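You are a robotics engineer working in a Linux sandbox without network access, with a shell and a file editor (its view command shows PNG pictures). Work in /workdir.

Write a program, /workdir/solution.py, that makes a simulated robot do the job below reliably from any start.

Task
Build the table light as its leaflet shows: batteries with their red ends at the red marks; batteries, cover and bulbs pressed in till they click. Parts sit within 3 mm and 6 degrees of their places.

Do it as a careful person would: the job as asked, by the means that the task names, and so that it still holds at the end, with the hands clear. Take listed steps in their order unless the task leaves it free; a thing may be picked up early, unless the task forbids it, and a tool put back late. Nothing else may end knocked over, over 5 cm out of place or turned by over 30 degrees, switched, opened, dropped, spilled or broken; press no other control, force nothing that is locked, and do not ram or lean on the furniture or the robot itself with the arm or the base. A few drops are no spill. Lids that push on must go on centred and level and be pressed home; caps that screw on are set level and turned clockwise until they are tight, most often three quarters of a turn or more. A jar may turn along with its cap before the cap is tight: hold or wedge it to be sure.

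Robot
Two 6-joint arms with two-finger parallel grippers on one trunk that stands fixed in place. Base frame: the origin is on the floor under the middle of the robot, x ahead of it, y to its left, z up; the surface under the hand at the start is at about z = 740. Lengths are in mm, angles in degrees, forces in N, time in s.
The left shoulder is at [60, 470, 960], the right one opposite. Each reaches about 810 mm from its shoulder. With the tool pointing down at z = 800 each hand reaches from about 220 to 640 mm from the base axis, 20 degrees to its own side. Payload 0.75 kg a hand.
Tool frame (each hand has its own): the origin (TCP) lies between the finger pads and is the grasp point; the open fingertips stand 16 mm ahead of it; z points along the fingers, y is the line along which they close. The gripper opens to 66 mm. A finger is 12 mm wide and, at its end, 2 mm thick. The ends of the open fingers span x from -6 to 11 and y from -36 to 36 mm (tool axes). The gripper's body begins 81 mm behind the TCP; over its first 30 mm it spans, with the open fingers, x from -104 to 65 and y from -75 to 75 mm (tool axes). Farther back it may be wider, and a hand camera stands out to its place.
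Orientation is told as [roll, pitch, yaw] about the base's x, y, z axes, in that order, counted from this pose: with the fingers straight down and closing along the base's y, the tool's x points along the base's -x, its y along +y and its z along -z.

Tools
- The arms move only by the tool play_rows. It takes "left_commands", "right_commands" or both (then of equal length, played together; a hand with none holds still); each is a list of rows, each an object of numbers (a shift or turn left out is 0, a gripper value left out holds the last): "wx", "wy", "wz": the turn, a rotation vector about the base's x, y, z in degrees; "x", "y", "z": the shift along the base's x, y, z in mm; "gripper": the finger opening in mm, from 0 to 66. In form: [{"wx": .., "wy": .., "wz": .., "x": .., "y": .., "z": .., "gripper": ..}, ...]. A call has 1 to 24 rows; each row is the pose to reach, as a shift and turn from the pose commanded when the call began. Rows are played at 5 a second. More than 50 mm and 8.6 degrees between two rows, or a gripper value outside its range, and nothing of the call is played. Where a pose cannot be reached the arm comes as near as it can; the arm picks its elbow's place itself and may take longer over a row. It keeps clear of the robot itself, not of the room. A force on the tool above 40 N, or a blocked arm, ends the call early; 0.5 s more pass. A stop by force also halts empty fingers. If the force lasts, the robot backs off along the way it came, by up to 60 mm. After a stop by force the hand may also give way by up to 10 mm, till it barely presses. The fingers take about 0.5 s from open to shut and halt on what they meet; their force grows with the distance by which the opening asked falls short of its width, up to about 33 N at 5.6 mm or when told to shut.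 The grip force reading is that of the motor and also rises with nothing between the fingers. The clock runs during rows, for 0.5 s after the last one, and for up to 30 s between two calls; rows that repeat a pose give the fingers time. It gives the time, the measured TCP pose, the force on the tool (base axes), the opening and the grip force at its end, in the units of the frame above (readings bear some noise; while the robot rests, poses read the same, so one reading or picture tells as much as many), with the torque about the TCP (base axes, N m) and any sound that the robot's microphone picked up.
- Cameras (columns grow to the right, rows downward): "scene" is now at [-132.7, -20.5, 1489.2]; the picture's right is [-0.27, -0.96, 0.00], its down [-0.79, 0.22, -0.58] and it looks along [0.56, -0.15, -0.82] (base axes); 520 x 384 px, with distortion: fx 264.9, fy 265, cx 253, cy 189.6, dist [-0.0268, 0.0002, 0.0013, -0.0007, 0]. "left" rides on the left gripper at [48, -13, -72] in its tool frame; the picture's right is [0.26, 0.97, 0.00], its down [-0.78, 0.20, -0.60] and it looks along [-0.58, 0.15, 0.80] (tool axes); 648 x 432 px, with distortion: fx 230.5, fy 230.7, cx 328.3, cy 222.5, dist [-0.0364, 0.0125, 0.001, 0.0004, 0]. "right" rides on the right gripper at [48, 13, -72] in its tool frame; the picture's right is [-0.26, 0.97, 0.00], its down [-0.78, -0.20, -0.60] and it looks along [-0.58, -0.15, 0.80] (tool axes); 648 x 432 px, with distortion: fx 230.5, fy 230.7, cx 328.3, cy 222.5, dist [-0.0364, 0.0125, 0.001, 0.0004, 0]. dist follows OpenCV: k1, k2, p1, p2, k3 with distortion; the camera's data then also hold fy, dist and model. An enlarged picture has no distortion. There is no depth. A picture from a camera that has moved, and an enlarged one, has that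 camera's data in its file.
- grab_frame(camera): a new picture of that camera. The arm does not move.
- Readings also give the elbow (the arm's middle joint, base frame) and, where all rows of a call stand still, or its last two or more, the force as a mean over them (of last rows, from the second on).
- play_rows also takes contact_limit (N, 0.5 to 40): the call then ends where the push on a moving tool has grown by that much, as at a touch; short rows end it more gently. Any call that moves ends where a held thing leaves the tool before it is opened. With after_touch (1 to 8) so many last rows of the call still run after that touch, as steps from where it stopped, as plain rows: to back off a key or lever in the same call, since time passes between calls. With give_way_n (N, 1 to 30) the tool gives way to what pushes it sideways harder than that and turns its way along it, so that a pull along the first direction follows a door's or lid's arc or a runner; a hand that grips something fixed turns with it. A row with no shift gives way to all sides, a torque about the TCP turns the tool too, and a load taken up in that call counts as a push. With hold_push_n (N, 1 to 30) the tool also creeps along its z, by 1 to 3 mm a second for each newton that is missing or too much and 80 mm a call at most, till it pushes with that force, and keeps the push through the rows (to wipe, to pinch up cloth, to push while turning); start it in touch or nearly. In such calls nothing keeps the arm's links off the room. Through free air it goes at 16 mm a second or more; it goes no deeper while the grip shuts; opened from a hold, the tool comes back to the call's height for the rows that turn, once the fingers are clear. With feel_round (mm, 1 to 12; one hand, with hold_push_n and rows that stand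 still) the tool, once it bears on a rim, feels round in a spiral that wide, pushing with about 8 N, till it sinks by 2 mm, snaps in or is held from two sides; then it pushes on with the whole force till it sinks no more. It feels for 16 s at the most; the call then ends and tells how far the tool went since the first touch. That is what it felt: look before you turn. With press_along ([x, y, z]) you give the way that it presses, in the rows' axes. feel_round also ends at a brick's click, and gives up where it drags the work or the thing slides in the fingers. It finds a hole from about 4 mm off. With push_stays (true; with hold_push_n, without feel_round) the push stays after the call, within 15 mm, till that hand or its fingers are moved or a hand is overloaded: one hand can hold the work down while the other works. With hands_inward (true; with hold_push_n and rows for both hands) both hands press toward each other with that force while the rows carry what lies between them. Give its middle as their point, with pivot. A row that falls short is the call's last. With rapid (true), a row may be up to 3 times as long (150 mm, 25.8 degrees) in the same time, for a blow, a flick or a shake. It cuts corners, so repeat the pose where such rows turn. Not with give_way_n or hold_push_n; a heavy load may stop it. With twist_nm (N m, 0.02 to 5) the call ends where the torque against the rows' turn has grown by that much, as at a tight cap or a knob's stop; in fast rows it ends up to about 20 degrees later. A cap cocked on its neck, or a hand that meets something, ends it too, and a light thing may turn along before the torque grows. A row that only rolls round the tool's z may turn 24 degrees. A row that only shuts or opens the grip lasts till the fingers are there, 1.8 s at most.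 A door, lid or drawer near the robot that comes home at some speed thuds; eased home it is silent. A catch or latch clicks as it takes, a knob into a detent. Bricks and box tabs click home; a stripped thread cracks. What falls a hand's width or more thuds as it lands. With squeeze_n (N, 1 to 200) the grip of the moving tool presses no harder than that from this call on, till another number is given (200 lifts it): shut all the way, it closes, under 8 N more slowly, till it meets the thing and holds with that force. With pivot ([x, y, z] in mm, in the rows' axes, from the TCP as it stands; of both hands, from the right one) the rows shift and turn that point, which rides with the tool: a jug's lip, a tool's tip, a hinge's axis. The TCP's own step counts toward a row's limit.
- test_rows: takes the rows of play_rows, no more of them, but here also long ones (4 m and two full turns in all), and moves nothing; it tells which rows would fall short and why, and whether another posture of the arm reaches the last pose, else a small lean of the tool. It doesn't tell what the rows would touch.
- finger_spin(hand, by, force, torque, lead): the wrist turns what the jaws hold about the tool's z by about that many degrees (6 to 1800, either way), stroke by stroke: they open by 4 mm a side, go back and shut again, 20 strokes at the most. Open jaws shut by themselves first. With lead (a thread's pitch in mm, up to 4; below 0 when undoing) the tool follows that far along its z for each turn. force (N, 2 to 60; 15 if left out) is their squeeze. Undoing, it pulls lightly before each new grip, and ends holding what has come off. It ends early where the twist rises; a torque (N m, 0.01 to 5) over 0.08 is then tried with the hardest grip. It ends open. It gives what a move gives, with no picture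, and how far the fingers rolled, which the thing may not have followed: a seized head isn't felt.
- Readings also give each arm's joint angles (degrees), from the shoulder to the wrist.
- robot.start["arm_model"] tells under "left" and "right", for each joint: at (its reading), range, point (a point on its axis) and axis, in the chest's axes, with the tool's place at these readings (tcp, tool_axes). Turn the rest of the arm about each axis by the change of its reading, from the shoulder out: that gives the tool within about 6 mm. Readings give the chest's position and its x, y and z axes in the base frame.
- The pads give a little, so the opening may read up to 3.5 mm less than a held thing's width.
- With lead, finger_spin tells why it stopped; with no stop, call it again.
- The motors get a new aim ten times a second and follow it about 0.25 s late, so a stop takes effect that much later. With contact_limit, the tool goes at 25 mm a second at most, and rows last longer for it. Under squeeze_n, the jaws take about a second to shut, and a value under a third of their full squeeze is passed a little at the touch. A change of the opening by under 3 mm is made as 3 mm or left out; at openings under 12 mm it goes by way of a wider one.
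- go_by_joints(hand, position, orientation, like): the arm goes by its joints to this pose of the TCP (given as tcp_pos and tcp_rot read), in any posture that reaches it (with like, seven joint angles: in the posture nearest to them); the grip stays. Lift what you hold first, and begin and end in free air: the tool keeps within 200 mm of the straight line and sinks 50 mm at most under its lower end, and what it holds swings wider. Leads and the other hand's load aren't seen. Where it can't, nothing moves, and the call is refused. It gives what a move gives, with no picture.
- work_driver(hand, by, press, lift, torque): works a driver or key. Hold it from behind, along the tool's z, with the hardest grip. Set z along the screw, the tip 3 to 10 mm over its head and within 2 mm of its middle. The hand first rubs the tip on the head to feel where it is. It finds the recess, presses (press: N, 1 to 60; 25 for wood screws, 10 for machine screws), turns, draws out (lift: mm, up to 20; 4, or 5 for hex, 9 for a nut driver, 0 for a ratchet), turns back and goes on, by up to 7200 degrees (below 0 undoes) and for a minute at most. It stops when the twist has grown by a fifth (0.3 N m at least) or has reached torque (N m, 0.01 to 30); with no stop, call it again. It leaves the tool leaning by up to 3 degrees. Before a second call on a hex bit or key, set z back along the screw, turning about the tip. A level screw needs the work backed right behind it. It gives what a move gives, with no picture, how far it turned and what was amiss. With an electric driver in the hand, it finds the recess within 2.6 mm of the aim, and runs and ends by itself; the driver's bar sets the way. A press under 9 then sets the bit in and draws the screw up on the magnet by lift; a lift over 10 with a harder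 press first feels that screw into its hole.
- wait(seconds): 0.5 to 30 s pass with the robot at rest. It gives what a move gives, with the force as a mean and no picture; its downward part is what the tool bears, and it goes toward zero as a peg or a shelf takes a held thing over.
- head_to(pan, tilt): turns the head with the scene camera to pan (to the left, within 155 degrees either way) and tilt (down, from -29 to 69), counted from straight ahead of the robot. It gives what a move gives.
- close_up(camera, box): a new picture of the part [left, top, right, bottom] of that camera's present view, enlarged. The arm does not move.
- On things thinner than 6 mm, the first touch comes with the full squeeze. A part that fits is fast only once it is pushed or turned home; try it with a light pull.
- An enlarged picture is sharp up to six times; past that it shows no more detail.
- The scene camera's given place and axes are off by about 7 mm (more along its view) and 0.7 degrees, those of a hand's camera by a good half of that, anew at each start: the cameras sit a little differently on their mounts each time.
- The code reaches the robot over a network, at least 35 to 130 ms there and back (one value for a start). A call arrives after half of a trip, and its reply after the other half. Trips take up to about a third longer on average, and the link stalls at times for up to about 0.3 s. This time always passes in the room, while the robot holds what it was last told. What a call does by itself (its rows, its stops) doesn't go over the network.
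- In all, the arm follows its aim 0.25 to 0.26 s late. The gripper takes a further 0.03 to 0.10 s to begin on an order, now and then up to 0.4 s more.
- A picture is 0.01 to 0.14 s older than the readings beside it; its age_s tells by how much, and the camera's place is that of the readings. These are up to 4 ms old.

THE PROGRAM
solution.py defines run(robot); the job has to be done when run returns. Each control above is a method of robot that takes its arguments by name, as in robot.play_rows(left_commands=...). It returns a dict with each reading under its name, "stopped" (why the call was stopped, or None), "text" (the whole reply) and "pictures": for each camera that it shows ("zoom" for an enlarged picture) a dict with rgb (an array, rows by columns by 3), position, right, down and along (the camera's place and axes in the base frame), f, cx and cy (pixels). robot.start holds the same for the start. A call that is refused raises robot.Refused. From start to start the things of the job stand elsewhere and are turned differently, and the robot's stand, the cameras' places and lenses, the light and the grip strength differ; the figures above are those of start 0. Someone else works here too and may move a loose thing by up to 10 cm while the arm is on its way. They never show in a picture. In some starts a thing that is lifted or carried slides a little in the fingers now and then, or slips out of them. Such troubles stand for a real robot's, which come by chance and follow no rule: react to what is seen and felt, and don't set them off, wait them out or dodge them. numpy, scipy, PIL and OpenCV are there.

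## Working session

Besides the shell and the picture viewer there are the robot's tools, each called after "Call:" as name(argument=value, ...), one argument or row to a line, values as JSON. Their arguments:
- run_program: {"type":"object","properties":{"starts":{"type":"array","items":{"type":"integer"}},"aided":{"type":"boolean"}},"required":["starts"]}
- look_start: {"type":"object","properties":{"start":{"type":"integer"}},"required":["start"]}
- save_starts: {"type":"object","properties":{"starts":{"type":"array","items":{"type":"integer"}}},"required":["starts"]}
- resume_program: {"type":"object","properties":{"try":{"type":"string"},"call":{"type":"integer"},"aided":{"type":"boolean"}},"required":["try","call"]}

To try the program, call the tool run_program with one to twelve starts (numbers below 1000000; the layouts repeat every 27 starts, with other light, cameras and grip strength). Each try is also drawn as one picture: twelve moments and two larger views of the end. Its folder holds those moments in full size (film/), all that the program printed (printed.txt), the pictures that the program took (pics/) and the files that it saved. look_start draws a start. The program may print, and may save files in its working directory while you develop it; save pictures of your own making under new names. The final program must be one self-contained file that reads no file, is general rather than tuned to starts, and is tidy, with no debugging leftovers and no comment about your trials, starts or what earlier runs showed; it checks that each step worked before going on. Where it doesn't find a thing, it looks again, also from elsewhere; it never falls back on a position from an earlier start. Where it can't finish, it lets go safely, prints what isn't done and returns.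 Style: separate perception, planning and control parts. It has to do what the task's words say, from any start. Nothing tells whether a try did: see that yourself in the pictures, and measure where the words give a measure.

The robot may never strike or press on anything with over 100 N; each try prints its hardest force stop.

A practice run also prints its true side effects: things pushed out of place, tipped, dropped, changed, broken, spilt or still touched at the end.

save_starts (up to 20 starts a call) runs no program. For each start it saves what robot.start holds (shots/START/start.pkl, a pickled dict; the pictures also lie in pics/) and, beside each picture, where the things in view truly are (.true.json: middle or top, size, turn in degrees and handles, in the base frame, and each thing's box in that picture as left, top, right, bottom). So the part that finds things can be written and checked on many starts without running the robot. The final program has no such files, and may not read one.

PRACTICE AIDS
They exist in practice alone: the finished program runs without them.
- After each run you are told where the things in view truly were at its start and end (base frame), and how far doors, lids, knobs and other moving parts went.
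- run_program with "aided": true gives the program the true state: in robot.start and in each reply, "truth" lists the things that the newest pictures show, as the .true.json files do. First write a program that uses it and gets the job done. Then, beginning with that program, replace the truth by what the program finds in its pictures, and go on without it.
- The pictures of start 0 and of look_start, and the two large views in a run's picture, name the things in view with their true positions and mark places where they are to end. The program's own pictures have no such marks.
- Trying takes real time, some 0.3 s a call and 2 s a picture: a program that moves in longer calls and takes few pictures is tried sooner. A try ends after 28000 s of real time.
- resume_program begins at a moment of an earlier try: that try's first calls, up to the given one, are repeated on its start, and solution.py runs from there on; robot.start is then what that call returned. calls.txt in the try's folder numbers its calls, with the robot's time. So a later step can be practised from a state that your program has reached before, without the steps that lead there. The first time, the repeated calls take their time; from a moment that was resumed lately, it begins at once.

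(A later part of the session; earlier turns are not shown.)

```bash
cd /workdir && cat src/a_geom.py src/b_shapes.py src/c_things.py
```

```text
import numpy as np
import cv2
from scipy.linalg import block_diag
from scipy.spatial import ConvexHull, cKDTree
from scipy.spatial.transform import Rotation

UP = np.array([0.0, 0.0, 1.0])


def unit(v):
    v = np.asarray(v, float)
    return v / np.maximum(np.linalg.norm(v, axis=-1, keepdims=True), 1e-12)


def rot(vec):
    """Rotation matrix of a rotation vector in degrees."""
    return cv2.Rodrigues(np.radians(np.asarray(vec, float)))[0]


def rotvec(R):
    return np.degrees(Rotation.from_matrix(R).as_rotvec())


def pose(R=np.eye(3), p=(0, 0, 0)):
    R, p = np.asarray(R, float), np.asarray(p, float)
    T = np.zeros(np.broadcast_shapes(R.shape[:-2], p.shape[:-1]) + (4, 4))
    T[..., :3, :3], T[..., :3, 3], T[..., 3, 3] = R, p, 1
    return T


def inv(T):
    back = np.swapaxes(T[..., :3, :3], -1, -2)
    return pose(back, -(back @ T[..., :3, 3:])[..., 0])


def apply(T, points):
    """Points (n x 3, or one) moved by a pose, or by each of many poses."""
    points = np.asarray(points, float)
    shift = T[..., :3, 3] if points.ndim == 1 else T[..., None, :3, 3]
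    return points @ np.swapaxes(T[..., :3, :3], -1, -2) + shift


def shifted(T, by):
    return pose(T[..., :3, :3], T[..., :3, 3] + by)


def twist_pose(twist, centre):
    """The rigid motion that shifts by twist[:3] (mm) and turns by twist[3:] (deg) about centre."""
    R = rot(twist[3:])
    return pose(R, centre + twist[:3] - R @ centre)


def twist_between(A, B, centre=None):
    """The twist about centre (else A's origin) that takes pose A to pose B."""
    centre = A[:3, 3] if centre is None else centre
    motion = B @ inv(A)
    return np.r_[apply(motion, centre) - centre, rotvec(motion[:3, :3])]


def angle_between(a, b):
    return np.degrees(np.arccos(np.clip((unit(a) * unit(b)).sum(axis=-1), -1, 1)))


# ======================================================================================
# Shapes: what the things look like (edges to match) and what room they take (solids)
# ======================================================================================

# How the log colour changes on stepping over an edge into a thing. ANY has no set way.
ANY = (0.0, 0.0, 0.0)
DARK = (-0.33, -0.33, -0.33)
BRASS = (0.7, 0.7, -1.4)
TINT = {"red": (1.0, -0.8, -0.2), "yellow": (0.5, 0.5, -1.0), "green": (-1.0, 1.0, 0.0),
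        "purple": (0.1, -1.0, 0.9), "blue": (-0.8, 0.0, 0.8)}


class Solid:
    """A convex body: its corners and the planes (n . x + d <= 0) that bound it."""

    def __init__(self, corners):
        hull = ConvexHull(corners)
        self.corners = np.asarray(corners, float)[hull.vertices]
        self.planes = np.unique(hull.equations.round(5), axis=0)

    @classmethod
    def box(cls, xs, ys, zs):
        return cls([(x, y, z) for x in xs for y in ys for z in zs])

    @classmethod
    def turned(cls, profile):
        turn = np.linspace(0, 2 * np.pi, 16, endpoint=False)
        return cls([(r * np.cos(a), r * np.sin(a), z) for z, r in profile for a in turn])

    def skin(self, step):
        """Points on the body's surface, about step apart, among them its corners."""
        rows = [self.corners]
        for a, b, c in self.corners[ConvexHull(self.corners).simplices]:
            n = int(max(np.linalg.norm(b - a), np.linalg.norm(c - a), np.linalg.norm(c - b)) / step * 2) + 1
            i, j = np.triu_indices(n + 1)
            rows.append(a + (b - a) * i[:, None] / n + (c - a) * (1 - j[:, None] / n))
        points = np.vstack(rows)
        sides = (np.abs(points @ self.planes[:, :3].T + self.planes[:, 3]) < 0.01).sum(axis=1)
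        points = points[np.argsort(-sides, kind="stable")]
        tree, free, kept = cKDTree(points), np.ones(len(points), bool), []
        for i in range(len(points)):
            if free[i] or i < len(self.corners):
                kept.append(i)
                free[tree.query_ball_point(points[i], 0.8 * step)] = False
        return points[kept]

    def hides(self, points, eye, swell):
        """Whether the body, swollen by so many mm, lies between each point and the eye."""
        start = points @ self.planes[:, :3].T + self.planes[:, 3] - swell
        rate = (eye - points) @ self.planes[:, :3].T
        cross = -start / np.where(np.abs(rate) < 1e-9, 1e-9, rate)
        enter = np.where(rate <= -1e-9, cross, 0.0).max(axis=1)
        leave = np.where(rate > -1e-9, cross, 1.0).min(axis=1)
        return np.maximum(enter, 0.0) < np.minimum(leave, 1.0)


def outside_by(excess):
    """The signed distance to a body, from how far points exceed its bounds along each axis."""
    return np.linalg.norm(np.maximum(excess, 0), axis=-1) + np.minimum(excess.max(axis=-1), 0)


def line_edges(a, b, outward, tint, step):
    """Edge samples as rows: point, tangent, outward direction, tint."""
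    a, b = np.array(a, float), np.array(b, float)
    n = max(2, int(np.linalg.norm(b - a) / step))
    share = (np.arange(n)[:, None] + 0.5) / n
    return np.c_[a + share * (b - a), np.tile(np.r_[unit(b - a), outward, tint], (n, 1))]


def circle_edges(centre, radius, tint, n):
    turn = (np.arange(n) + 0.5) * 2 * np.pi / n
    out = np.c_[np.cos(turn), np.sin(turn), np.zeros(n)]
    return np.c_[np.array(centre) + radius * out, np.cross(UP, out), out, np.tile(tint, (n, 1))]


def outline_edges(xs, ys, z, tint, step):
    (x0, x1), (y0, y1) = xs, ys
    sides = [((x0, y0), (x1, y0), (0, -1)), ((x0, y1), (x1, y1), (0, 1)),
             ((x0, y0), (x0, y1), (-1, 0)), ((x1, y0), (x1, y1), (1, 0))]
    return np.vstack([line_edges((*a, z), (*b, z), (*o, 0), tint, step) for a, b, o in sides])


def box_silhouette(bounds, eye, tint, step, foot=True):
    """The edges of a box that part a face turned to the eye from one turned away."""
    rows = [np.zeros((0, 12))]
    for i, j, k in ((0, 1, 2), (0, 2, 1), (1, 2, 0)):
        for si, sj in ((0, 0), (0, 1), (1, 0), (1, 1)):
            seen_i = (eye[i] - bounds[i][si]) * (2 * si - 1) > 0
            seen_j = (eye[j] - bounds[j][sj]) * (2 * sj - 1) > 0
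            if seen_i != seen_j and (foot or (j, sj) != (2, 0)):
                a, b, out = np.zeros((3, 3))
                a[i], a[j], a[k] = bounds[i][si], bounds[j][sj], bounds[k][0]
                b[i], b[j], b[k] = a[i], a[j], bounds[k][1]
                out[i], out[j] = 2 * si - 1, 2 * sj - 1
                rows.append(line_edges(a, b, out, tint, step))
    return np.vstack(rows)


def own_edges(rows, eye, solids, tints):
    """Drops the samples that a thing hides itself, and those with their own tint behind them."""
    for solid in solids:
        rows = rows[~solid.hides(rows[:, :3], eye, -0.15)]
    for solid, tint in zip(solids, tints):
        if any(tint):
            beyond = rows[:, :3] + 0.4 * rows[:, 6:9]
            behind = solid.hides(beyond + 60 * unit(beyond - eye), eye, 0.0)
            rows = rows[~(behind & np.all(rows[:, 9:] == tint, axis=1))]
    return rows


class Blocks:
    """A thing of boxes with marks on them. A box is (xs, ys, zs, tint, step, foot);
    a plain one is (xs, ys, zs) and only takes room."""

    def __init__(self, boxes, marks=(), plain=()):
        self.boxes = boxes
        self.marks = np.vstack([np.zeros((0, 12)), *marks])
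        self.bounds = np.array([box[:3] for box in (*boxes, *plain)], float)
        self.solids = [Solid.box(*bounds) for bounds in self.bounds]

    def distance(self, points):
        return np.min([outside_by(np.maximum(bounds[:, 0] - points, points - bounds[:, 1]))
                       for bounds in self.bounds], axis=0)

    def edges(self, eye):
        rows = np.vstack([box_silhouette(box[:3], eye, *box[3:]) for box in self.boxes])
        return np.vstack([own_edges(rows, eye, self.solids, [box[3] for box in self.boxes]),
                          own_edges(self.marks, eye, self.solids, [])])


class Turned:
    """A thing that is round about its z: pieces (profile of (z, radius), tint), and rings
    (z, radius, tint, way) where the colour changes; way points from the tint to the rest,
    as (radial, axial)."""

    def __init__(self, pieces, rings=(), step=1.5):
        self.pieces, self.rings, self.step = pieces, rings, step
        self.solids = [Solid.turned(profile) for profile, _ in pieces]
        self.tints = [tint for _, tint in pieces]
        self.length = max(z for profile, _ in pieces for z, _ in profile)
        self.radius = max(r for profile, _ in pieces for _, r in profile)

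    def distance(self, points):
        r, z = np.hypot(points[:, 0], points[:, 1]), points[:, 2]
        return np.min([outside_by(np.c_[r - max(radius for _, radius in profile),
                                        np.maximum(profile[0][0] - z, z - profile[-1][0])])
                       for profile, _ in self.pieces], axis=0)

    def edges(self, eye):
        off, rows = max(np.hypot(eye[0], eye[1]), 1e-6), []
        for profile, tint in self.pieces:
            outline = [(profile[0][0], 0.0), *profile, (profile[-1][0], 0.0)]
            normals = [unit([z1 - z0, r0 - r1]) for (z0, r0), (z1, r1) in zip(outline, outline[1:])]
            for i, (z, r) in enumerate(profile):
                ring = self._ring(z, r, tint, unit(normals[i] + normals[i + 1]))
                ahead = off * ring[:, 0] / r - r
                seen = [n[0] * ahead + n[1] * (eye[2] - z) > 0 for n in normals[i:i + 2]]
                rows.append(ring[seen[0] != seen[1]])
            for (z0, r0), (z1, r1), n in zip(profile, profile[1:], normals[1:]):
                cos = (r0 - n[1] / n[0] * (eye[2] - z0)) / off
                if abs(cos) < 0.97 and z1 - z0 > 1.6:
                    for sin in np.array([-1, 1]) * np.sqrt(1 - cos * cos):
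                        rows.append(line_edges((r0 * cos, r0 * sin, z0), (r1 * cos, r1 * sin, z1),
                                               (cos * n[0], sin * n[0], n[1]), tint, self.step))
        turned_eye = np.array([off, 0.0, eye[2]])
        marks = np.vstack([np.zeros((0, 12))] + [self._ring(*ring) for ring in self.rings])
        rows = np.vstack([own_edges(np.vstack(rows), turned_eye, self.solids, self.tints),
                          own_edges(marks, turned_eye, self.solids, [])])
        spin = np.array([[eye[0], eye[1], 0], [-eye[1], eye[0], 0], [0, 0, off]]) / off
        rows[:, :9] = (rows[:, :9].reshape(-1, 3) @ spin).reshape(-1, 9)
        return rows

    def _ring(self, z, r, tint, way):
        rows = circle_edges((0, 0, z), r, tint, max(8, int(2 * np.pi * r / self.step)))
        rows[:, 6:9] = way[0] * rows[:, 6:9] + way[1] * UP
        return rows


class Thing:
    """A shape at a pose T. Berth is the room that has to stay round it; care, how much it
    matters to leave more."""

    def __init__(self, name, shape, T, berth=0.6, care=0.5):
        self.name, self.shape, self.T, self.berth, self.care = name, shape, T, berth, care
        corners = np.vstack([solid.corners for solid in shape.solids])
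        self.middle = (corners.min(axis=0) + corners.max(axis=0)) / 2
        self.reach = np.linalg.norm(corners - self.middle, axis=1).max()
        self.corners = corners

    @property
    def centre(self):
        return apply(self.T, self.middle)

    def distance(self, points):
        return self.shape.distance(apply(inv(self.T), points))


# ======================================================================================
# The kit, as measured on the things themselves (mm, each in its own frame)
# ======================================================================================

TABLE_Z = 740.0
MAT_TOP = 8.0
MAT_TINT = (-0.9, -0.1, 1.0)
WOOD_TINT = (0.9, 0.1, -1.0)

BOARD_TOP = 30.0
HOLES = [np.array([50.0 * i, 28.0, BOARD_TOP]) for i in range(-2, 3)]
HOLDER_Y = -27.0
BAYS = [np.array([x, HOLDER_Y, 39.7]) for x in (-28.45, 28.45)]
RED_MARKS = [np.array([x, HOLDER_Y, 42.0]) for x in (-1.5, 55.4)]
PEG = 18.0
PIN = 8.0
STEM_LENGTHS = (60.0, 80.0, 100.0)
DISH_BELOW_TOP = 15.0
RACK_HOLES = [np.array([x, y, 27.0]) for x, y in
              ((-115, -72), (-115, 0), (-115, 72), (-50, -36), (-50, 36))]


def base_shape():
    across = (HOLDER_Y - 10.95, HOLDER_Y + 10.95)
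    boxes = [((-125, 125), (-55, 55), (0, BOARD_TOP), ANY, 6, False),
             ((-57.3, 57.3), across, (BOARD_TOP, 32.6), DARK, 2.5, True)]
    boxes += [(xs, across, (BOARD_TOP, 39.5), DARK, 2.5, True)
              for xs in ((-57.3, -42), (-15.2, 15.2), (42, 57.3))]
    marks = [circle_edges(hole, 9.2, BRASS, 24) for hole in HOLES]
    marks += [circle_edges(hole - 0.1 * UP, 6.3, DARK, 24) for hole in HOLES]
    marks += [outline_edges((x - 1.5, x + 1.5), (y - 7.1, y + 7.1), z, TINT["red"], 2)
              for x, y, z in RED_MARKS]
    return Blocks(boxes, marks)


def tray_shape():
    """The mat that carries the two racks and the battery cradles."""
    boxes = [((-170, 170), (-125, 125), (0, MAT_TOP), MAT_TINT, 8, False),
             ((-140, -25), (-105, 105), (MAT_TOP, 27), WOOD_TINT, 6, True),
             ((15, 45), (-105, 105), (MAT_TOP, 17), WOOD_TINT, 6, True)]
    marks = [circle_edges(hole, 6.6, DARK, 16) for hole in RACK_HOLES]
    marks += [circle_edges((30, 44 * i, 17), 3.6, DARK, 10) for i in range(-2, 3)]
    cradles = [((88, 112), (y - 2.5, y + 2.5), (MAT_TOP, 19)) for y in (-66, -34, 34, 66)]
    return Blocks(boxes, marks, cradles)


def stem_shape(length):
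    top = length
    return Turned([([(0, 4.3), (1.8, 5.8), (PEG, 5.8)], BRASS),
                   ([(PEG, 7.4), (top - 18, 7.4)], BRASS),
                   ([(top - 18, 19.5), (top - 15, 19.5)], ANY),
                   ([(top - 15, 15.4), (top - 10.8, 15.4), (top - 7.9, 12.95)], DARK),
                   ([(top - 7.9, 7.0), (top, 7.0)], DARK)],
                  [(top - 0.1, 3.7, DARK, (1, 0))], step=1.8)


def shade_shape(colour):
    return Turned([([(0, 18.75), (40, 18.75)], TINT[colour])], [(40, 15.9, ANY, (-1, 0))], step=2.2)


BASE = base_shape()
TRAY = tray_shape()
MAT = Blocks([((-170, 170), (-125, 125), (0, MAT_TOP), MAT_TINT, 8, False)])
COVER = Blocks([((-60, 60), (-13.5, 13.5), (0, 22), DARK, 2.5, True)])
STEMS = {length: stem_shape(length) for length in STEM_LENGTHS}
SHADES = {colour: shade_shape(colour) for colour in TINT}
BULB = Turned([([(0, 1.8), (1.4, 3.0), (PIN, 3.0)], ANY),
               ([(PIN, 6.2), (17, 6.2)], DARK),
               ([(17, 5.7), (21, 7.2), (27, 7.4), (33, 5.4), (37.5, 2.6), (38.8, 0.8)], ANY)],
              step=1.0)
BATTERY = Turned([([(0, 7.1), (36, 7.1)], TINT["blue"]), ([(36, 7.1), (49.8, 7.1)], TINT["red"])],
                 [(36, 7.1, (0.8, 0.0, -0.8), (0, -1))], step=1.5)
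```

```bash
cd /workdir && cat src/d_arm.py src/e_track.py
```

```text
# ======================================================================================
# The arms and grippers: geometry (six joint angles q, in degrees)
# ======================================================================================

SIDE = {"left": -1.0, "right": 1.0}
SHOULDER = {hand: np.array([60.0, -470.0 * side, 960.0]) for hand, side in SIDE.items()}
UPPER_ARM = np.array([59.55, 0.0, 300.0])
FOREARM = 300.0
WRIST_TO_TCP = 199.7
TOOL_DOWN = np.diag([-1.0, 1.0, -1.0])
FINGERTIP = 16.0
FULL_OPENING = 66.0

# The wrist is kept bent one way, so that no path crosses its singularity.
JOINT_LOW = np.array([-120.0, -95.0, 22.0, -168.0, 14.0, -168.0])
JOINT_HIGH = np.array([120.0, 66.0, 165.0, 168.0, 120.0, 168.0])
PARKED = np.array([-50.0, -25.0, 110.0, 0.0, 95.0, 0.0])
READY = np.array([20.0, -15.0, 88.0, 0.0, 95.0, 0.0])


def about(axis, angles):
    """Rotation matrices about x, y or z (0, 1, 2) for an array of angles."""
    angles = np.radians(np.asarray(angles, float))
    i, j = (axis + 1) % 3, (axis + 2) % 3
    R = np.zeros(angles.shape + (3, 3))
    R[..., axis, axis] = 1
    R[..., i, i] = R[..., j, j] = np.cos(angles)
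    R[..., j, i] = np.sin(angles)
    R[..., i, j] = -R[..., j, i]
    return R


def links(hand, q):
    """The elbow, the wrist, the six joint axes and the tool's pose."""
    side, q = SIDE[hand], np.moveaxis(np.asarray(q, float), -1, 0)
    waist = about(2, side * q[0])
    elbow = SHOULDER[hand] + waist @ about(1, q[1]) @ UPPER_ARM
    forearm = waist @ about(1, q[1] + q[2]) @ about(2, side * q[3])
    wrist = elbow + FOREARM * forearm[..., 2]
    tool = forearm @ about(1, q[4]) @ about(2, side * q[5])
    axes = [side * waist[..., 2], waist[..., 1], waist[..., 1],
            side * forearm[..., 2], forearm[..., 1], side * tool[..., 2]]
    return elbow, wrist, axes, pose(tool, wrist + WRIST_TO_TCP * tool[..., 2])


def forward(hand, q):
    return links(hand, q)[3]


def jacobian(hand, q, point):
    """The twist (mm, degrees) of a point that rides on the tool, for a degree of each joint."""
    elbow, wrist, axes, _ = links(hand, q)
    pivots = np.array([SHOULDER[hand], SHOULDER[hand], elbow, wrist, wrist, wrist])
    return np.c_[np.radians(np.cross(axes, point - pivots)), axes].T


def inverse(hand, T):
    """The joint angles for tool poses; a pose beyond reach gives a straight elbow."""
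    side, R = SIDE[hand], T[..., :3, :3]
    x, y, z = np.moveaxis(T[..., :3, 3] - WRIST_TO_TCP * R[..., 2] - SHOULDER[hand], -1, 0)
    upper, crank = np.linalg.norm(UPPER_ARM), np.arctan2(UPPER_ARM[0], UPPER_ARM[2])
    span = np.sqrt(x * x + y * y + z * z)
    bend = np.arccos(np.clip((span ** 2 - upper ** 2 - FOREARM ** 2) / (2 * upper * FOREARM), -1, 1))
    lift = np.arctan2(FOREARM * np.sin(bend), upper + FOREARM * np.cos(bend))
    waist, shoulder, elbow = np.degrees(
        [np.arctan2(y, x), np.arctan2(np.hypot(x, y), z) - lift - crank, bend + crank])
    M = np.swapaxes(about(2, waist) @ about(1, shoulder + elbow), -1, -2) @ R
    roll, pitch, spin = np.degrees([np.arctan2(M[..., 1, 2], M[..., 0, 2]),
                                    np.arccos(np.clip(M[..., 2, 2], -1, 1)),
                                    np.arctan2(M[..., 2, 1], -M[..., 2, 0])])
    return np.stack([side * waist, shoulder, elbow, side * roll, pitch, side * spin], axis=-1)


def joint_room(q):
    """How many degrees the posture is from its nearest limit; below 0 it cannot be taken."""
    return np.minimum(q - JOINT_LOW, JOINT_HIGH - q).min(axis=-1)


def sharpened(hand, q, T):
    """The joint angles near q that give the tool pose T, which is read more finely than they."""
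    near = forward(hand, q)
    J = jacobian(hand, q, near[:3, 3])
    return q + np.linalg.solve(J.T @ J + 0.3 * np.eye(6), J.T @ twist_between(near, T))


def read_posture(reply, hand):
    R = Rotation.from_euler("xyz", reply[hand + "_tcp_rot"], degrees=True).as_matrix() @ TOOL_DOWN
    q = np.delete(np.array(reply[hand + "_joint angles"], float), 2)
    return sharpened(hand, q, pose(R, reply[hand + "_tcp_pos"]))


# A finger's cross sections: z, half its width, and its inner and outer face beyond the opening.
FINGER = [(16, 5.5, 0.0, 2.0), (4, 9.5, 0.0, 7.6), (-30, 21.5, 3.7, 23.5), (-48, 28.5, 5.2, 28.5),
          (-71, 20.5, 7.0, 28.5)]
HAND_BOXES = [((-25, 18), (-76, 76), (-98, -71)), ((-44, 26), (-22, 22), (-215, -97)),
              ((-120, -42), (-24, 24), (-142, -96)), ((15, 64), (-36, 36), (-100, -68))]


def finger_solid(sections, swell=0.0):
    """The finger on the +y side of a shut gripper, between some of its cross sections."""
    return Solid([(x * (half + swell), y, z + swell) for z, half, inner, outer in sections
                  for x in (-1, 1) for y in (inner - swell, outer + swell)])


FINGER_SKIN = np.vstack([finger_solid(FINGER[:2]).skin(3.5), finger_solid(FINGER[1:]).skin(10)])
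HAND_SKIN = np.vstack([Solid.box(*box).skin(16) for box in HAND_BOXES])


def gripper_skin(opening):
    """Points all over a gripper, in its tool frame."""
    finger = FINGER_SKIN + [0, opening / 2, 0]
    return np.vstack([finger, finger * [1, -1, 1], HAND_SKIN])


def finger_blinds(mount, opening):
    """The fingers, a little swollen, as bodies in the frame of the hand's camera."""
    finger = finger_solid(FINGER, swell=1.2).corners + [0, opening / 2, 0]
    return [Solid(apply(inv(mount), finger * [1, side, 1])) for side in (-1, 1)]


# ======================================================================================
# Perception, part 1: matching the edges of known shapes to pictures
# ======================================================================================

BLACK_LEVEL = 14.0


class View:
    """An undistorted picture, the pose T of its camera, and what is known to block its sight.
    Source tells which camera took it, how its arm stood, and where it was said to be."""

    def __init__(self, rgb, f, centre, T, blinds=(), source=None):
        self.rgb, self.f, self.centre, self.T = rgb, f, np.array(centre, float), T
        self.size = np.array(rgb.shape[1::-1])
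        self.blinds, self.source = list(blinds), source
        self._blurred = {}

    def blurred(self, stride=1):
        if stride not in self._blurred:
            self._blurred[stride] = cv2.GaussianBlur(self.rgb.astype(np.float32), (0, 0), 0.7 * stride)
        return self._blurred[stride]

    @property
    def eye(self):
        return self.T[:3, 3]

    def project(self, points):
        local = (np.asarray(points, float) - self.eye) @ self.T[:3, :3]
        return self.f * local[..., :2] / np.maximum(local[..., 2:], 1.0) + self.centre

    def depth(self, points):
        return (np.asarray(points, float) - self.eye) @ self.T[:3, 2]

    def scale(self, point):
        """Pixels to a mm at that point."""
        return self.f / np.maximum(self.depth(point), 15.0)

    def ray(self, pixels):
        xy = (np.asarray(pixels, float) - self.centre) / self.f
        return np.concatenate([xy, np.ones_like(xy[..., :1])], axis=-1) @ self.T[:3, :3].T

    def at_height(self, pixels, z):
        ray = self.ray(pixels)
        return self.eye + ray * (z - self.eye[2]) / np.minimum(ray[..., 2:], -1e-3)

    def shows(self, points, border=3):
        """Whether each point lies in the picture and behind none of the blinds."""
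        points = np.atleast_2d(points)
        pixels = self.project(points)
        seen = np.all((pixels > border) & (pixels < self.size - 1 - border), axis=1)
        seen &= self.depth(points) > 15
        local = (points - self.eye) @ self.T[:3, :3]
        for solid in self.blinds:
            seen &= ~solid.hides(local, np.zeros(3), 0.0)
        return seen


def hidden(points, eye, things, swell=0.4):
    """Whether any of the things stands between each point and the eye."""
    out = np.zeros(len(points), bool)
    if len(points):
        way = unit(points - eye)
        for thing in things:
            back = inv(thing.T)
            to_it = thing.centre - eye
            near = np.linalg.norm(np.cross(way, to_it), axis=1) < thing.reach + 1
            if near.any():
                local, local_eye = apply(back, points[near]), apply(back, eye)
                for solid in thing.shape.solids:
                    out[near] |= solid.hides(local, local_eye, swell)
    return out


def visible_edges(view, shape, T, others=()):
    """The edge samples of a shape at pose T that the view should show, in the base frame."""
    rows = shape.edges(apply(inv(T), view.eye))
    rows[:, :9] = (rows[:, :9].reshape(-1, 3) @ T[:3, :3].T).reshape(-1, 9)
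    rows[:, :3] += T[:3, 3]
    rows = rows[view.shows(rows[:, :3])] if len(rows) else rows
    return rows[~hidden(rows[:, :3], view.eye, others, -0.2)]


def edge_pixels(view, rows):
    """Each sample's pixel, and its normal in the picture, pointing into the thing."""
    pixels = view.project(rows[:, :3])
    along = unit(view.project(rows[:, :3] + 0.1 * rows[:, 3:6]) - pixels)
    normal = np.c_[-along[:, 1], along[:, 0]]
    out = view.project(rows[:, :3] + 0.1 * rows[:, 6:9]) - pixels
    return pixels, normal * np.where((normal * out).sum(axis=1, keepdims=True) > 0, -1, 1)


def edge_strength(change, tints):
    """How well changes of log colour (samples x places x 3) agree with the samples' tints."""
    grey = change.mean(axis=-1, keepdims=True)
    size = np.sqrt(0.5 * grey[..., 0] ** 2 + 2.0 * ((change - grey) ** 2).sum(axis=-1))
    signed = np.einsum("nkc,nc->nk", change, tints.astype(np.float32))
    return np.where(tints.any(axis=1)[:, None], signed, size)


def sample(image, pixels):
    pixels = pixels.astype(np.float32)
    return cv2.remap(image, pixels[..., 0], pixels[..., 1], cv2.INTER_LINEAR,
                     borderMode=cv2.BORDER_REPLICATE)


def find_edges(view, rows, span):
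    """Seeks each sample's edge within span pixels along its normal.
    Gives the pixels, the normals, the offsets found and their weights (0 for none)."""
    stride = 1 if span <= 7 else 2 if span <= 16 else 4
    span /= stride
    pixels, normal = edge_pixels(view, rows)
    steps = np.arange(-int(span) - 3, int(span) + 4, dtype=np.float32)
    line = pixels[:, None] + stride * steps[None, :, None] * normal[:, None]
    aside = 1.2 * stride * np.c_[-normal[:, 1], normal[:, 0]][:, None]
    colour = sum(sample(view.blurred(stride), line + k * aside) for k in (-1, 0, 1)) / 3
    change = colour[:, 2:] - colour[:, :-2]
    level = cv2.blur(colour, (5, 1), borderType=cv2.BORDER_REPLICATE)[:, 1:-1] + BLACK_LEVEL
    strength = np.maximum(edge_strength(change / level, rows[:, 9:]), 0.0)
    here = strength[:, 2:-2]
    peak = (here >= strength[:, 1:-3]) & (here > strength[:, 3:-1]) & (here > 0.04)
    merit = peak * here / (here + 0.15)
    best = (merit * np.exp(-0.5 * (steps[3:-3] / (0.9 * span)) ** 2)).argmax(axis=1)
    each, around = np.arange(len(rows)), np.arange(-2, 3)
    near = change[each[:, None], best[:, None] + 2 + around]
    mass = np.maximum(np.einsum("nkc,nc->nk", near, near[:, 2]), 0.0) ** 3 + 1e-6
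    offset = steps[3:-3][best] + mass @ around / mass.sum(axis=1)
    return pixels, normal, stride * offset, merit[each, best]


def edge_terms(view, rows, span, centre):
    """How each sample's offset depends on a twist about centre, the offsets, and their weights.
    The edges are sought within span mm, and offsets are told as shares of that."""
    span = max(2.0, span * view.scale(centre))
    pixels, normal, offset, merit = find_edges(view, rows, span)
    slope = np.c_[normal, -((pixels - view.centre) * normal).sum(axis=1) / view.f]
    slope = slope @ view.T[:3, :3].T * view.scale(rows[:, :3])[:, None] / span
    return np.c_[slope, np.radians(np.cross(rows[:, :3] - centre, slope))], offset / span, merit


class Fit:
    """The outcome of an alignment: the pose T, the information on its twist about centre,
    and what share of how many edge samples were found where they belong."""

    def __init__(self, T, centre, info, share, count):
        self.T, self.centre, self.info, self.share, self.count = T, centre, info, share, count


def align(thing, views, others, doubt, reach, start=None):
    """Moves a thing's edges onto those in the views, from up to reach mm away.
    Doubt is the covariance of its twist about its centre; start is a better first guess."""
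    centre, prior = thing.centre, np.linalg.inv(doubt)
    twist = np.zeros(6) if start is None else twist_between(thing.T, start, centre)
    finest = max(0.6, 2.0 / max(view.scale(centre) for view in views))
    rounds = 1 + int(np.ceil(np.log(max(reach / finest, 1.0)) / 0.5))
    info, share, count = np.zeros((6, 6)), 0.0, 0
    for span in [*np.geomspace(max(reach, finest), finest, rounds), finest]:
        T = twist_pose(twist, centre) @ thing.T
        seen = [(view, visible_edges(view, thing.shape, T, others)) for view in views]
        terms = [edge_terms(view, rows, span, centre + twist[:3]) for view, rows in seen if len(rows)]
        if not terms:
            return Fit(thing.T, centre, np.zeros((6, 6)), 0.0, 0)
        J, offset, merit = (np.concatenate(part) for part in zip(*terms))
        step = np.zeros(6)
        for width in (1.0, 0.6, 0.4, 0.35):
            weight = 2.5 * merit / (1 + ((offset - J @ step) / width) ** 2) ** 2
            info = J.T @ (weight[:, None] * J)
            step = np.linalg.solve(info + prior, J.T @ (weight * offset) - prior @ twist)
        twist = np.r_[twist[:3] + step[:3], rotvec(rot(step[3:]) @ rot(twist[3:]))]
        count = len(offset)
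        share = float(np.mean((merit > 0) & (np.abs(offset - J @ step) < 0.65)))
    return Fit(twist_pose(twist, centre) @ thing.T, centre + twist[:3], info, share, count)


def spread(*sizes):
    """The covariance that goes with these standard deviations."""
    return np.diag(np.array(sizes, float) ** 2)


def slide(view, rows, radius, blur, most=150):
    """Tries the edge samples at all shifts within radius pixels, on the picture blurred by so
    many pixels. Gives the best score (about 0 to 1) and its shift."""
    if len(rows) < 12:
        return 0.0, np.zeros(2)
    rows = rows[::1 + len(rows) // most]
    pixels, normal = edge_pixels(view, rows)
    lo = np.clip(pixels.min(axis=0) - radius - 4 * blur, 0, view.size - 8).astype(int)
    hi = np.clip(pixels.max(axis=0) + radius + 4 * blur, lo + 8, view.size).astype(int)
    shrink = max(1, int(blur / 1.5))
    part = cv2.resize(view.blurred()[lo[1]:hi[1], lo[0]:hi[0]], None, fx=1 / shrink, fy=1 / shrink,
                      interpolation=cv2.INTER_AREA)
    part = cv2.GaussianBlur(np.log(part + BLACK_LEVEL), (0, 0), 0.85 * blur / shrink)
    k = int(np.ceil(radius / blur))
    shifts = np.mgrid[-k:k + 1, -k:k + 1].reshape(2, -1).T * blur
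    shifts = shifts[np.linalg.norm(shifts, axis=1) <= radius + 0.5 * blur]
    places = (pixels[:, None] + shifts - lo + 0.5) / shrink - 0.5
    dx, dy = (sample(cv2.Sobel(part, cv2.CV_32F, *order, scale=0.375 * blur / shrink), places)
              for order in ((1, 0), (0, 1)))
    nx, ny = normal.astype(np.float32).T[:, :, None, None]
    across = edge_strength(dx * nx + dy * ny, rows[:, 9:])
    along = np.abs(edge_strength(dy * nx - dx * ny, rows[:, 9:]))
    strength = np.maximum(across - along, 0.0)
    score = (strength / (strength + 0.12)).mean(axis=0)
    return float(score.max()), shifts[score.argmax()]


def slide_pose(view, thing, T, others, radius, blur):
    """The score and the pose of a thing that is slid across the line of sight by up to radius mm."""
    centre = apply(T, thing.middle)
    scale = view.scale(centre)
    rows = visible_edges(view, thing.shape, T, others)
    score, shift = slide(view, rows, radius * scale, max(1.0, blur * scale))
    swing = np.cross(unit(centre - view.eye), unit(view.ray(view.project(centre) + shift)))
    return score, twist_pose(np.r_[0, 0, 0, np.degrees(swing)], view.eye) @ T


def track(thing, views, others, doubt):
    """Finds a thing near where it is believed to be; the first view gives the rough place."""
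    sight = unit(thing.centre - views[0].eye)
    across = np.eye(3) - np.outer(sight, sight)
    radius = 2.5 * np.sqrt(np.linalg.eigvalsh(across @ doubt[:3, :3] @ across)[-1])
    swing = np.radians(2 * np.sqrt(np.linalg.eigvalsh(doubt[3:, 3:])[-1])) * thing.reach
    blur = max(radius / 12, 0.8)
    start = slide_pose(views[0], thing, thing.T, others, radius, blur)[1] if radius > 3 else None
    return align(thing, views, others, doubt, max(3.0, 2 * blur, min(swing / 2, 9.0)), start)
```

```bash
cd /workdir && cat src/f_calib.py src/g_eyes.py src/h_find.py
```

```text
# ======================================================================================
# Perception, part 2: where the arms and cameras truly are
# ======================================================================================

CAMERA_NOISE = {"scene": spread(0.3, 0.3, 0.3, 0.02, 0.02, 0.02),
                "left": spread(0.7, 0.7, 0.7, 0.2, 0.2, 0.2),
                "right": spread(0.7, 0.7, 0.7, 0.2, 0.2, 0.2)}
SHAPE_NOISE = spread(0.2, 0.2, 0.3, 0.1, 0.1, 0.1)


def lever(frm, to):
    """Turns a twist about one point into the same twist about another."""
    M = np.eye(6)
    M[:3, 3:] = np.radians(np.cross(np.eye(3), to - frm)).T
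    return M


def flat_pose(x, y, yaw, z=TABLE_Z):
    return pose(about(2, yaw), (x, y, z))


def flat_place(T):
    return np.array([T[0, 3], T[1, 3], np.degrees(np.arctan2(T[1, 0], T[0, 0]))])


class Calibration:
    """Least squares over sightings of the big flat things. The unknowns are each arm's joint
    offsets and camera mount, the scene camera's pose, and x, y and yaw of each of those things."""

    def __init__(self):
        self.slot, self.value, self.prior, self.sizes = {}, np.zeros(0), np.zeros(0), np.zeros(0)
        self.cov, self.sightings = np.zeros((0, 0)), []
        for hand in SIDE:
            self._add(hand, np.zeros(12), [2.2] * 6 + [3.0] * 3 + [0.4] * 3)
        self._add("scene", np.zeros(6), [7, 7, 9, 0.7, 0.7, 0.7])

    def _add(self, name, value, sizes):
        self.slot[name] = slice(len(self.value), len(self.value) + len(value))
        self.value, self.prior = np.r_[self.value, value], np.r_[self.prior, value]
        self.sizes = np.r_[self.sizes, sizes]
        self.cov = block_diag(self.cov, spread(*sizes))

    def add_landmark(self, name, T):
        self._add(name, flat_place(T), [20, 20, 4])

    def landmark(self, name):
        return flat_pose(*self.value[self.slot[name]])

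    def offsets(self, hand):
        return self.value[self.slot[hand]][:6]

    def mount_error(self, hand):
        error = self.value[self.slot[hand]][6:]
        return pose(rot(error[3:]), error[:3])

    def camera(self, source):
        """The true pose of the camera that took a picture."""
        name, q, said = source
        if name == "scene":
            return twist_pose(self.value[self.slot[name]], said[:3, 3]) @ said
        return (forward(name, q + self.offsets(name)) @ inv(forward(name, q)) @ said
                @ self.mount_error(name))

    def _slope(self, source, centre, landmark=None):
        """How the unknowns move a thing as that camera would place it, less its own motion;
        and the covariance of what they leave unexplained."""
        name, q, _ = source
        T, J = self.camera(source), np.zeros((6, len(self.value)))
        from_eye = lever(T[:3, 3], centre)
        if name == "scene":
            J[:, self.slot[name]] = from_eye
        else:
            J[:, self.slot[name]] = np.c_[jacobian(name, q + self.offsets(name), centre),
                                          from_eye @ block_diag(T[:3, :3], T[:3, :3])]
        if landmark:
            J[:, self.slot[landmark]] = -lever(self.landmark(landmark)[:3, 3], centre)[:, [0, 1, 5]]
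        return J, from_eye @ CAMERA_NOISE[name] @ from_eye.T + SHAPE_NOISE

    def doubt(self, source, centre, landmark=None):
        """The covariance of the twist by which a thing at centre may seem displaced."""
        J, noise = self._slope(source, centre, landmark)
        return J @ self.cov @ J.T + noise

    def gain(self, source, centre, landmark):
        """How much a sighting of the landmark from there would tell."""
        J, noise = self._slope(source, centre, landmark)
        return np.linalg.slogdet(np.eye(6) + np.linalg.solve(2 * noise, J @ self.cov @ J.T))[1]

    def sight(self, view, landmark, fit):
        back = inv(view.T)
        self.sightings.append((view.source, landmark, back @ fit.T, apply(back, fit.centre), fit.info))

    def solve(self, rounds=4):
        for _ in range(rounds):
            info = np.diag(self.sizes ** -2.0)
            pull = info @ (self.prior - self.value)
            for sighting in self.sightings:
                J, weight, miss = self._term(*sighting)
                info += J.T @ weight @ J
                pull -= J.T @ weight @ miss
            self.cov = np.linalg.inv(info)
            self.value = self.value + self.cov @ pull

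    def _term(self, source, landmark, seen, centre, info):
        T = self.camera(source)
        centre = apply(T, centre)
        J, noise = self._slope(source, centre, landmark)
        miss = twist_between(self.landmark(landmark), T @ seen, centre)
        weight = np.linalg.solve(np.eye(6) + info @ noise, info)
        surprise = miss @ np.linalg.solve(np.eye(6) + weight @ J @ self.cov @ J.T, weight) @ miss
        return J, weight / (1 + surprise / 25), miss


# ======================================================================================
# Perception, part 3: taking pictures
# ======================================================================================

OVERVIEW_FOCAL = 1300.0
HEAD_TILT = 52.0
# The bench as rows of (x range, y range, height), for the scene camera to cover.
OVERVIEW_ROWS = [((170, 420), (-580, 540), 750), ((420, 760), (-640, 560), 750)]


def said_pose(picture):
    U, _, V = np.linalg.svd(np.c_[picture["right"], picture["down"], picture["along"]])
    return pose(U @ V, picture["position"])


def pixel_of(lens, slopes):
    """Where rays (x/z, y/z) fall in a camera's plain picture."""
    k = np.r_[lens.get("dist", np.zeros(5))]
    r2 = (slopes ** 2).sum(axis=-1, keepdims=True)
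    return lens["f"] * slopes * (1 + k[0] * r2 + k[1] * r2 ** 2) + (lens["cx"], lens["cy"])


def slopes_to(T, points):
    local = apply(inv(T), points)
    return local[..., :2] / np.maximum(local[..., 2:], 10.0)


class Eyes:
    """Turns the cameras' pictures into calibrated views."""

    def __init__(self, robot, calibration):
        self.robot, self.calibration = robot, calibration
        self.lens = robot.start["pictures"]

    def _close_up(self, camera, middle, width):
        """An enlargement of so many pixels' width round the middle."""
        size = np.array(self.lens[camera]["rgb"].shape[1::-1])
        box = np.round(size * np.clip(width / size[0], 1 / 6, 1.0)).astype(int)
        corner = np.clip(np.round(middle - box / 2), 0, size - box).astype(int)
        reply = self.robot.close_up(camera=camera, box=[*corner.tolist(), *(corner + box).tolist()])
        return reply["pictures"]["zoom"]

    def _close_up_of(self, camera, T, points, least):
        lens = self.lens[camera]
        size = np.array(lens["rgb"].shape[1::-1])
        pixels = np.clip(pixel_of(lens, np.clip(slopes_to(T, points), -2, 2)), 0, size)
        lo, hi = pixels.min(axis=0), pixels.max(axis=0)
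        return self._close_up(camera, (lo + hi) / 2, max(((hi - lo) / size).max(), least) * size[0])

    def _view(self, picture, name, q=None, blinds=()):
        source = (name, q, said_pose(picture))
        return View(picture["rgb"], picture["f"], (picture["cx"], picture["cy"]),
                    self.calibration.camera(source), blinds, source)

    def from_hand(self, arm, points, least=0.3):
        """A view from the hand that just holds the points, and at least that share of the field."""
        picture = self._close_up_of(arm.hand, arm.tool @ arm.mount, points, least)
        arm.q = sharpened(arm.hand, arm.q, said_pose(picture) @ inv(arm.said_mount))
        return self._view(picture, arm.hand, arm.q, finger_blinds(arm.mount, arm.width))

    def from_head(self, points):
        T = self.calibration.camera(("scene", None, said_pose(self.whole)))
        return self._view(self._close_up_of("scene", T, points, 0.0), "scene")

    def aim_head(self):
        self.robot.head_to(pan=0, tilt=HEAD_TILT)
        self.whole = self.robot.grab_frame(camera="scene")["pictures"]["scene"]

    def overview(self):
        """The whole bench, stitched from enlargements of the scene camera's picture."""
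        width = self.whole["rgb"].shape[1] * self.whole["f"] / OVERVIEW_FOCAL
        tiles = []
        for xs, ys, z in OVERVIEW_ROWS:
            corners = [(x, y, z) for x in xs for y in ys]
            pixels = pixel_of(self.whole, slopes_to(said_pose(self.whole), corners))
            lo, hi = pixels.min(axis=0), pixels.max(axis=0)
            count = int(np.ceil((hi[0] - lo[0]) / (0.93 * width)))
            for u in np.linspace(lo[0] + width / 2, hi[0] - width / 2, count):
                tiles.append(self._close_up("scene", np.array([u, (lo[1] + hi[1]) / 2]), width))
        return self._view(stitch(tiles, self.whole), "scene")


def stitch(tiles, whole):
    """One picture from enlargements of the whole one, each brought to the whole one's colours."""
    spans = [(np.array([[0, 0], tile["rgb"].shape[1::-1]]) - (tile["cx"], tile["cy"])) / tile["f"]
             for tile in tiles]
    lo, hi = np.min(spans, axis=(0, 1)), np.max(spans, axis=(0, 1))
    size, centre = tuple(((hi - lo) * OVERVIEW_FOCAL).astype(int).tolist()), -lo * OVERVIEW_FOCAL
    rgb = np.zeros((size[1], size[0], 3), np.uint8)
    for tile, span in zip(tiles, spans):
        (u0, v0), (u1, v1) = np.maximum(np.round(pixel_of(whole, span)), 0).astype(int)
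        gain = whole["rgb"][v0:v1, u0:u1].mean(axis=(0, 1)) / tile["rgb"].mean(axis=(0, 1))
        k = OVERVIEW_FOCAL / tile["f"]
        M = np.c_[k * np.eye(2), centre - k * np.array([tile["cx"], tile["cy"]])]
        inside = cv2.warpAffine(np.full(tile["rgb"].shape[:2], 255, np.uint8), M, size) == 255
        rgb[inside] = cv2.warpAffine(np.clip(tile["rgb"] * gain, 0, 255), M, size)[inside]
    return dict(tiles[0], rgb=rgb, f=OVERVIEW_FOCAL, cx=centre[0], cy=centre[1])


# ======================================================================================
# Perception, part 4: finding the things
# ======================================================================================

ON_TABLE = spread(15, 15, 10, 1.0, 1.0, 4)


class Blob:
    """A patch of a picture, laid out on the level plane at height z."""

    def __init__(self, view, outline, z):
        flat = view.at_height(outline, z)[:, :2].astype(np.float32)
        (x, y), sides, turn = cv2.minAreaRect(flat)
        self.centre, self.area = np.array([x, y, z]), cv2.contourArea(flat)
        self.length, self.width = max(sides), min(sides)
        self.yaw = turn if sides[0] >= sides[1] else turn + 90
        self.outline, self.pixel = outline, outline.mean(axis=0)


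def blobs(view, mask, z):
    outlines, family = cv2.findContours(mask.astype(np.uint8), cv2.RETR_CCOMP, cv2.CHAIN_APPROX_NONE)
    found = [Blob(view, outline[:, 0].astype(float), z) for i, outline in enumerate(outlines)
             if len(outline) > 10 and family[0, i, 3] < 0]
    return [blob for blob in found if on_bench(blob.centre)]


def on_bench(point):
    return 150 < point[0] < 800 and abs(point[1]) < 720


def tidy_mask(mask, close, erase):
    """The mask with gaps of so many pixels closed, and then specks of so many erased."""
    mask = mask.astype(np.uint8)
    for operation, size in ((cv2.MORPH_CLOSE, close), (cv2.MORPH_OPEN, erase)):
        size = 2 * int(size / 2) + 1
        mask = cv2.morphologyEx(mask, operation, cv2.getStructuringElement(cv2.MORPH_ELLIPSE, (size, size)))
    return mask


def best_fit(view, name, shape, poses, radius, keep=3):
    """The thing that fits the view best, from a number of rough poses, with its fit."""
    thing = Thing(name, shape, np.eye(4))
    slid = sorted((slide_pose(view, thing, T, (), radius, 4.0) for T in poses), key=lambda s: -s[0])
    fits = []
    for _, T in slid[:keep]:
        thing.T = flat_pose(*view.at_height(view.project(T[:3, 3]), TABLE_Z)[:2], flat_place(T)[2])
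        fits.append(track(thing, [view], (), ON_TABLE))
    fit = max(fits, key=lambda fit: fit.share * min(fit.count, 100), default=None)
    if fit is None or fit.share < 0.55:
        return None, None
    thing.T = flat_pose(*flat_place(fit.T))
    return thing, fit


def find_base(view):
    """The base, from the black battery holder on it."""
    grey = view.blurred().max(axis=2)
    bench = [(x, y, TABLE_Z) for x in range(320, 600, 20) for y in range(-300, 300, 20)]
    level = np.median(sample(grey, view.project(bench)[None]))
    holders = [blob for share in (0.3, 0.42)
               for blob in blobs(view, tidy_mask(grey < share * level, 7, 5), TABLE_Z + 37)
               if 85 < blob.length < 150 and blob.width < 50]
    poses = [flat_pose(*blob.centre[:2], blob.yaw + turn) @ pose(p=(0, -HOLDER_Y, 0))
             for blob in holders for turn in (0, 180)]
    return best_fit(view, "base", BASE, poses, 16)


def find_mat(view, name, shape, ys):
    poses = [flat_pose(x, y, 0) for x in range(370, 620, 60) for y in ys]
    return best_fit(view, name, shape, poses, 45, keep=4)
```

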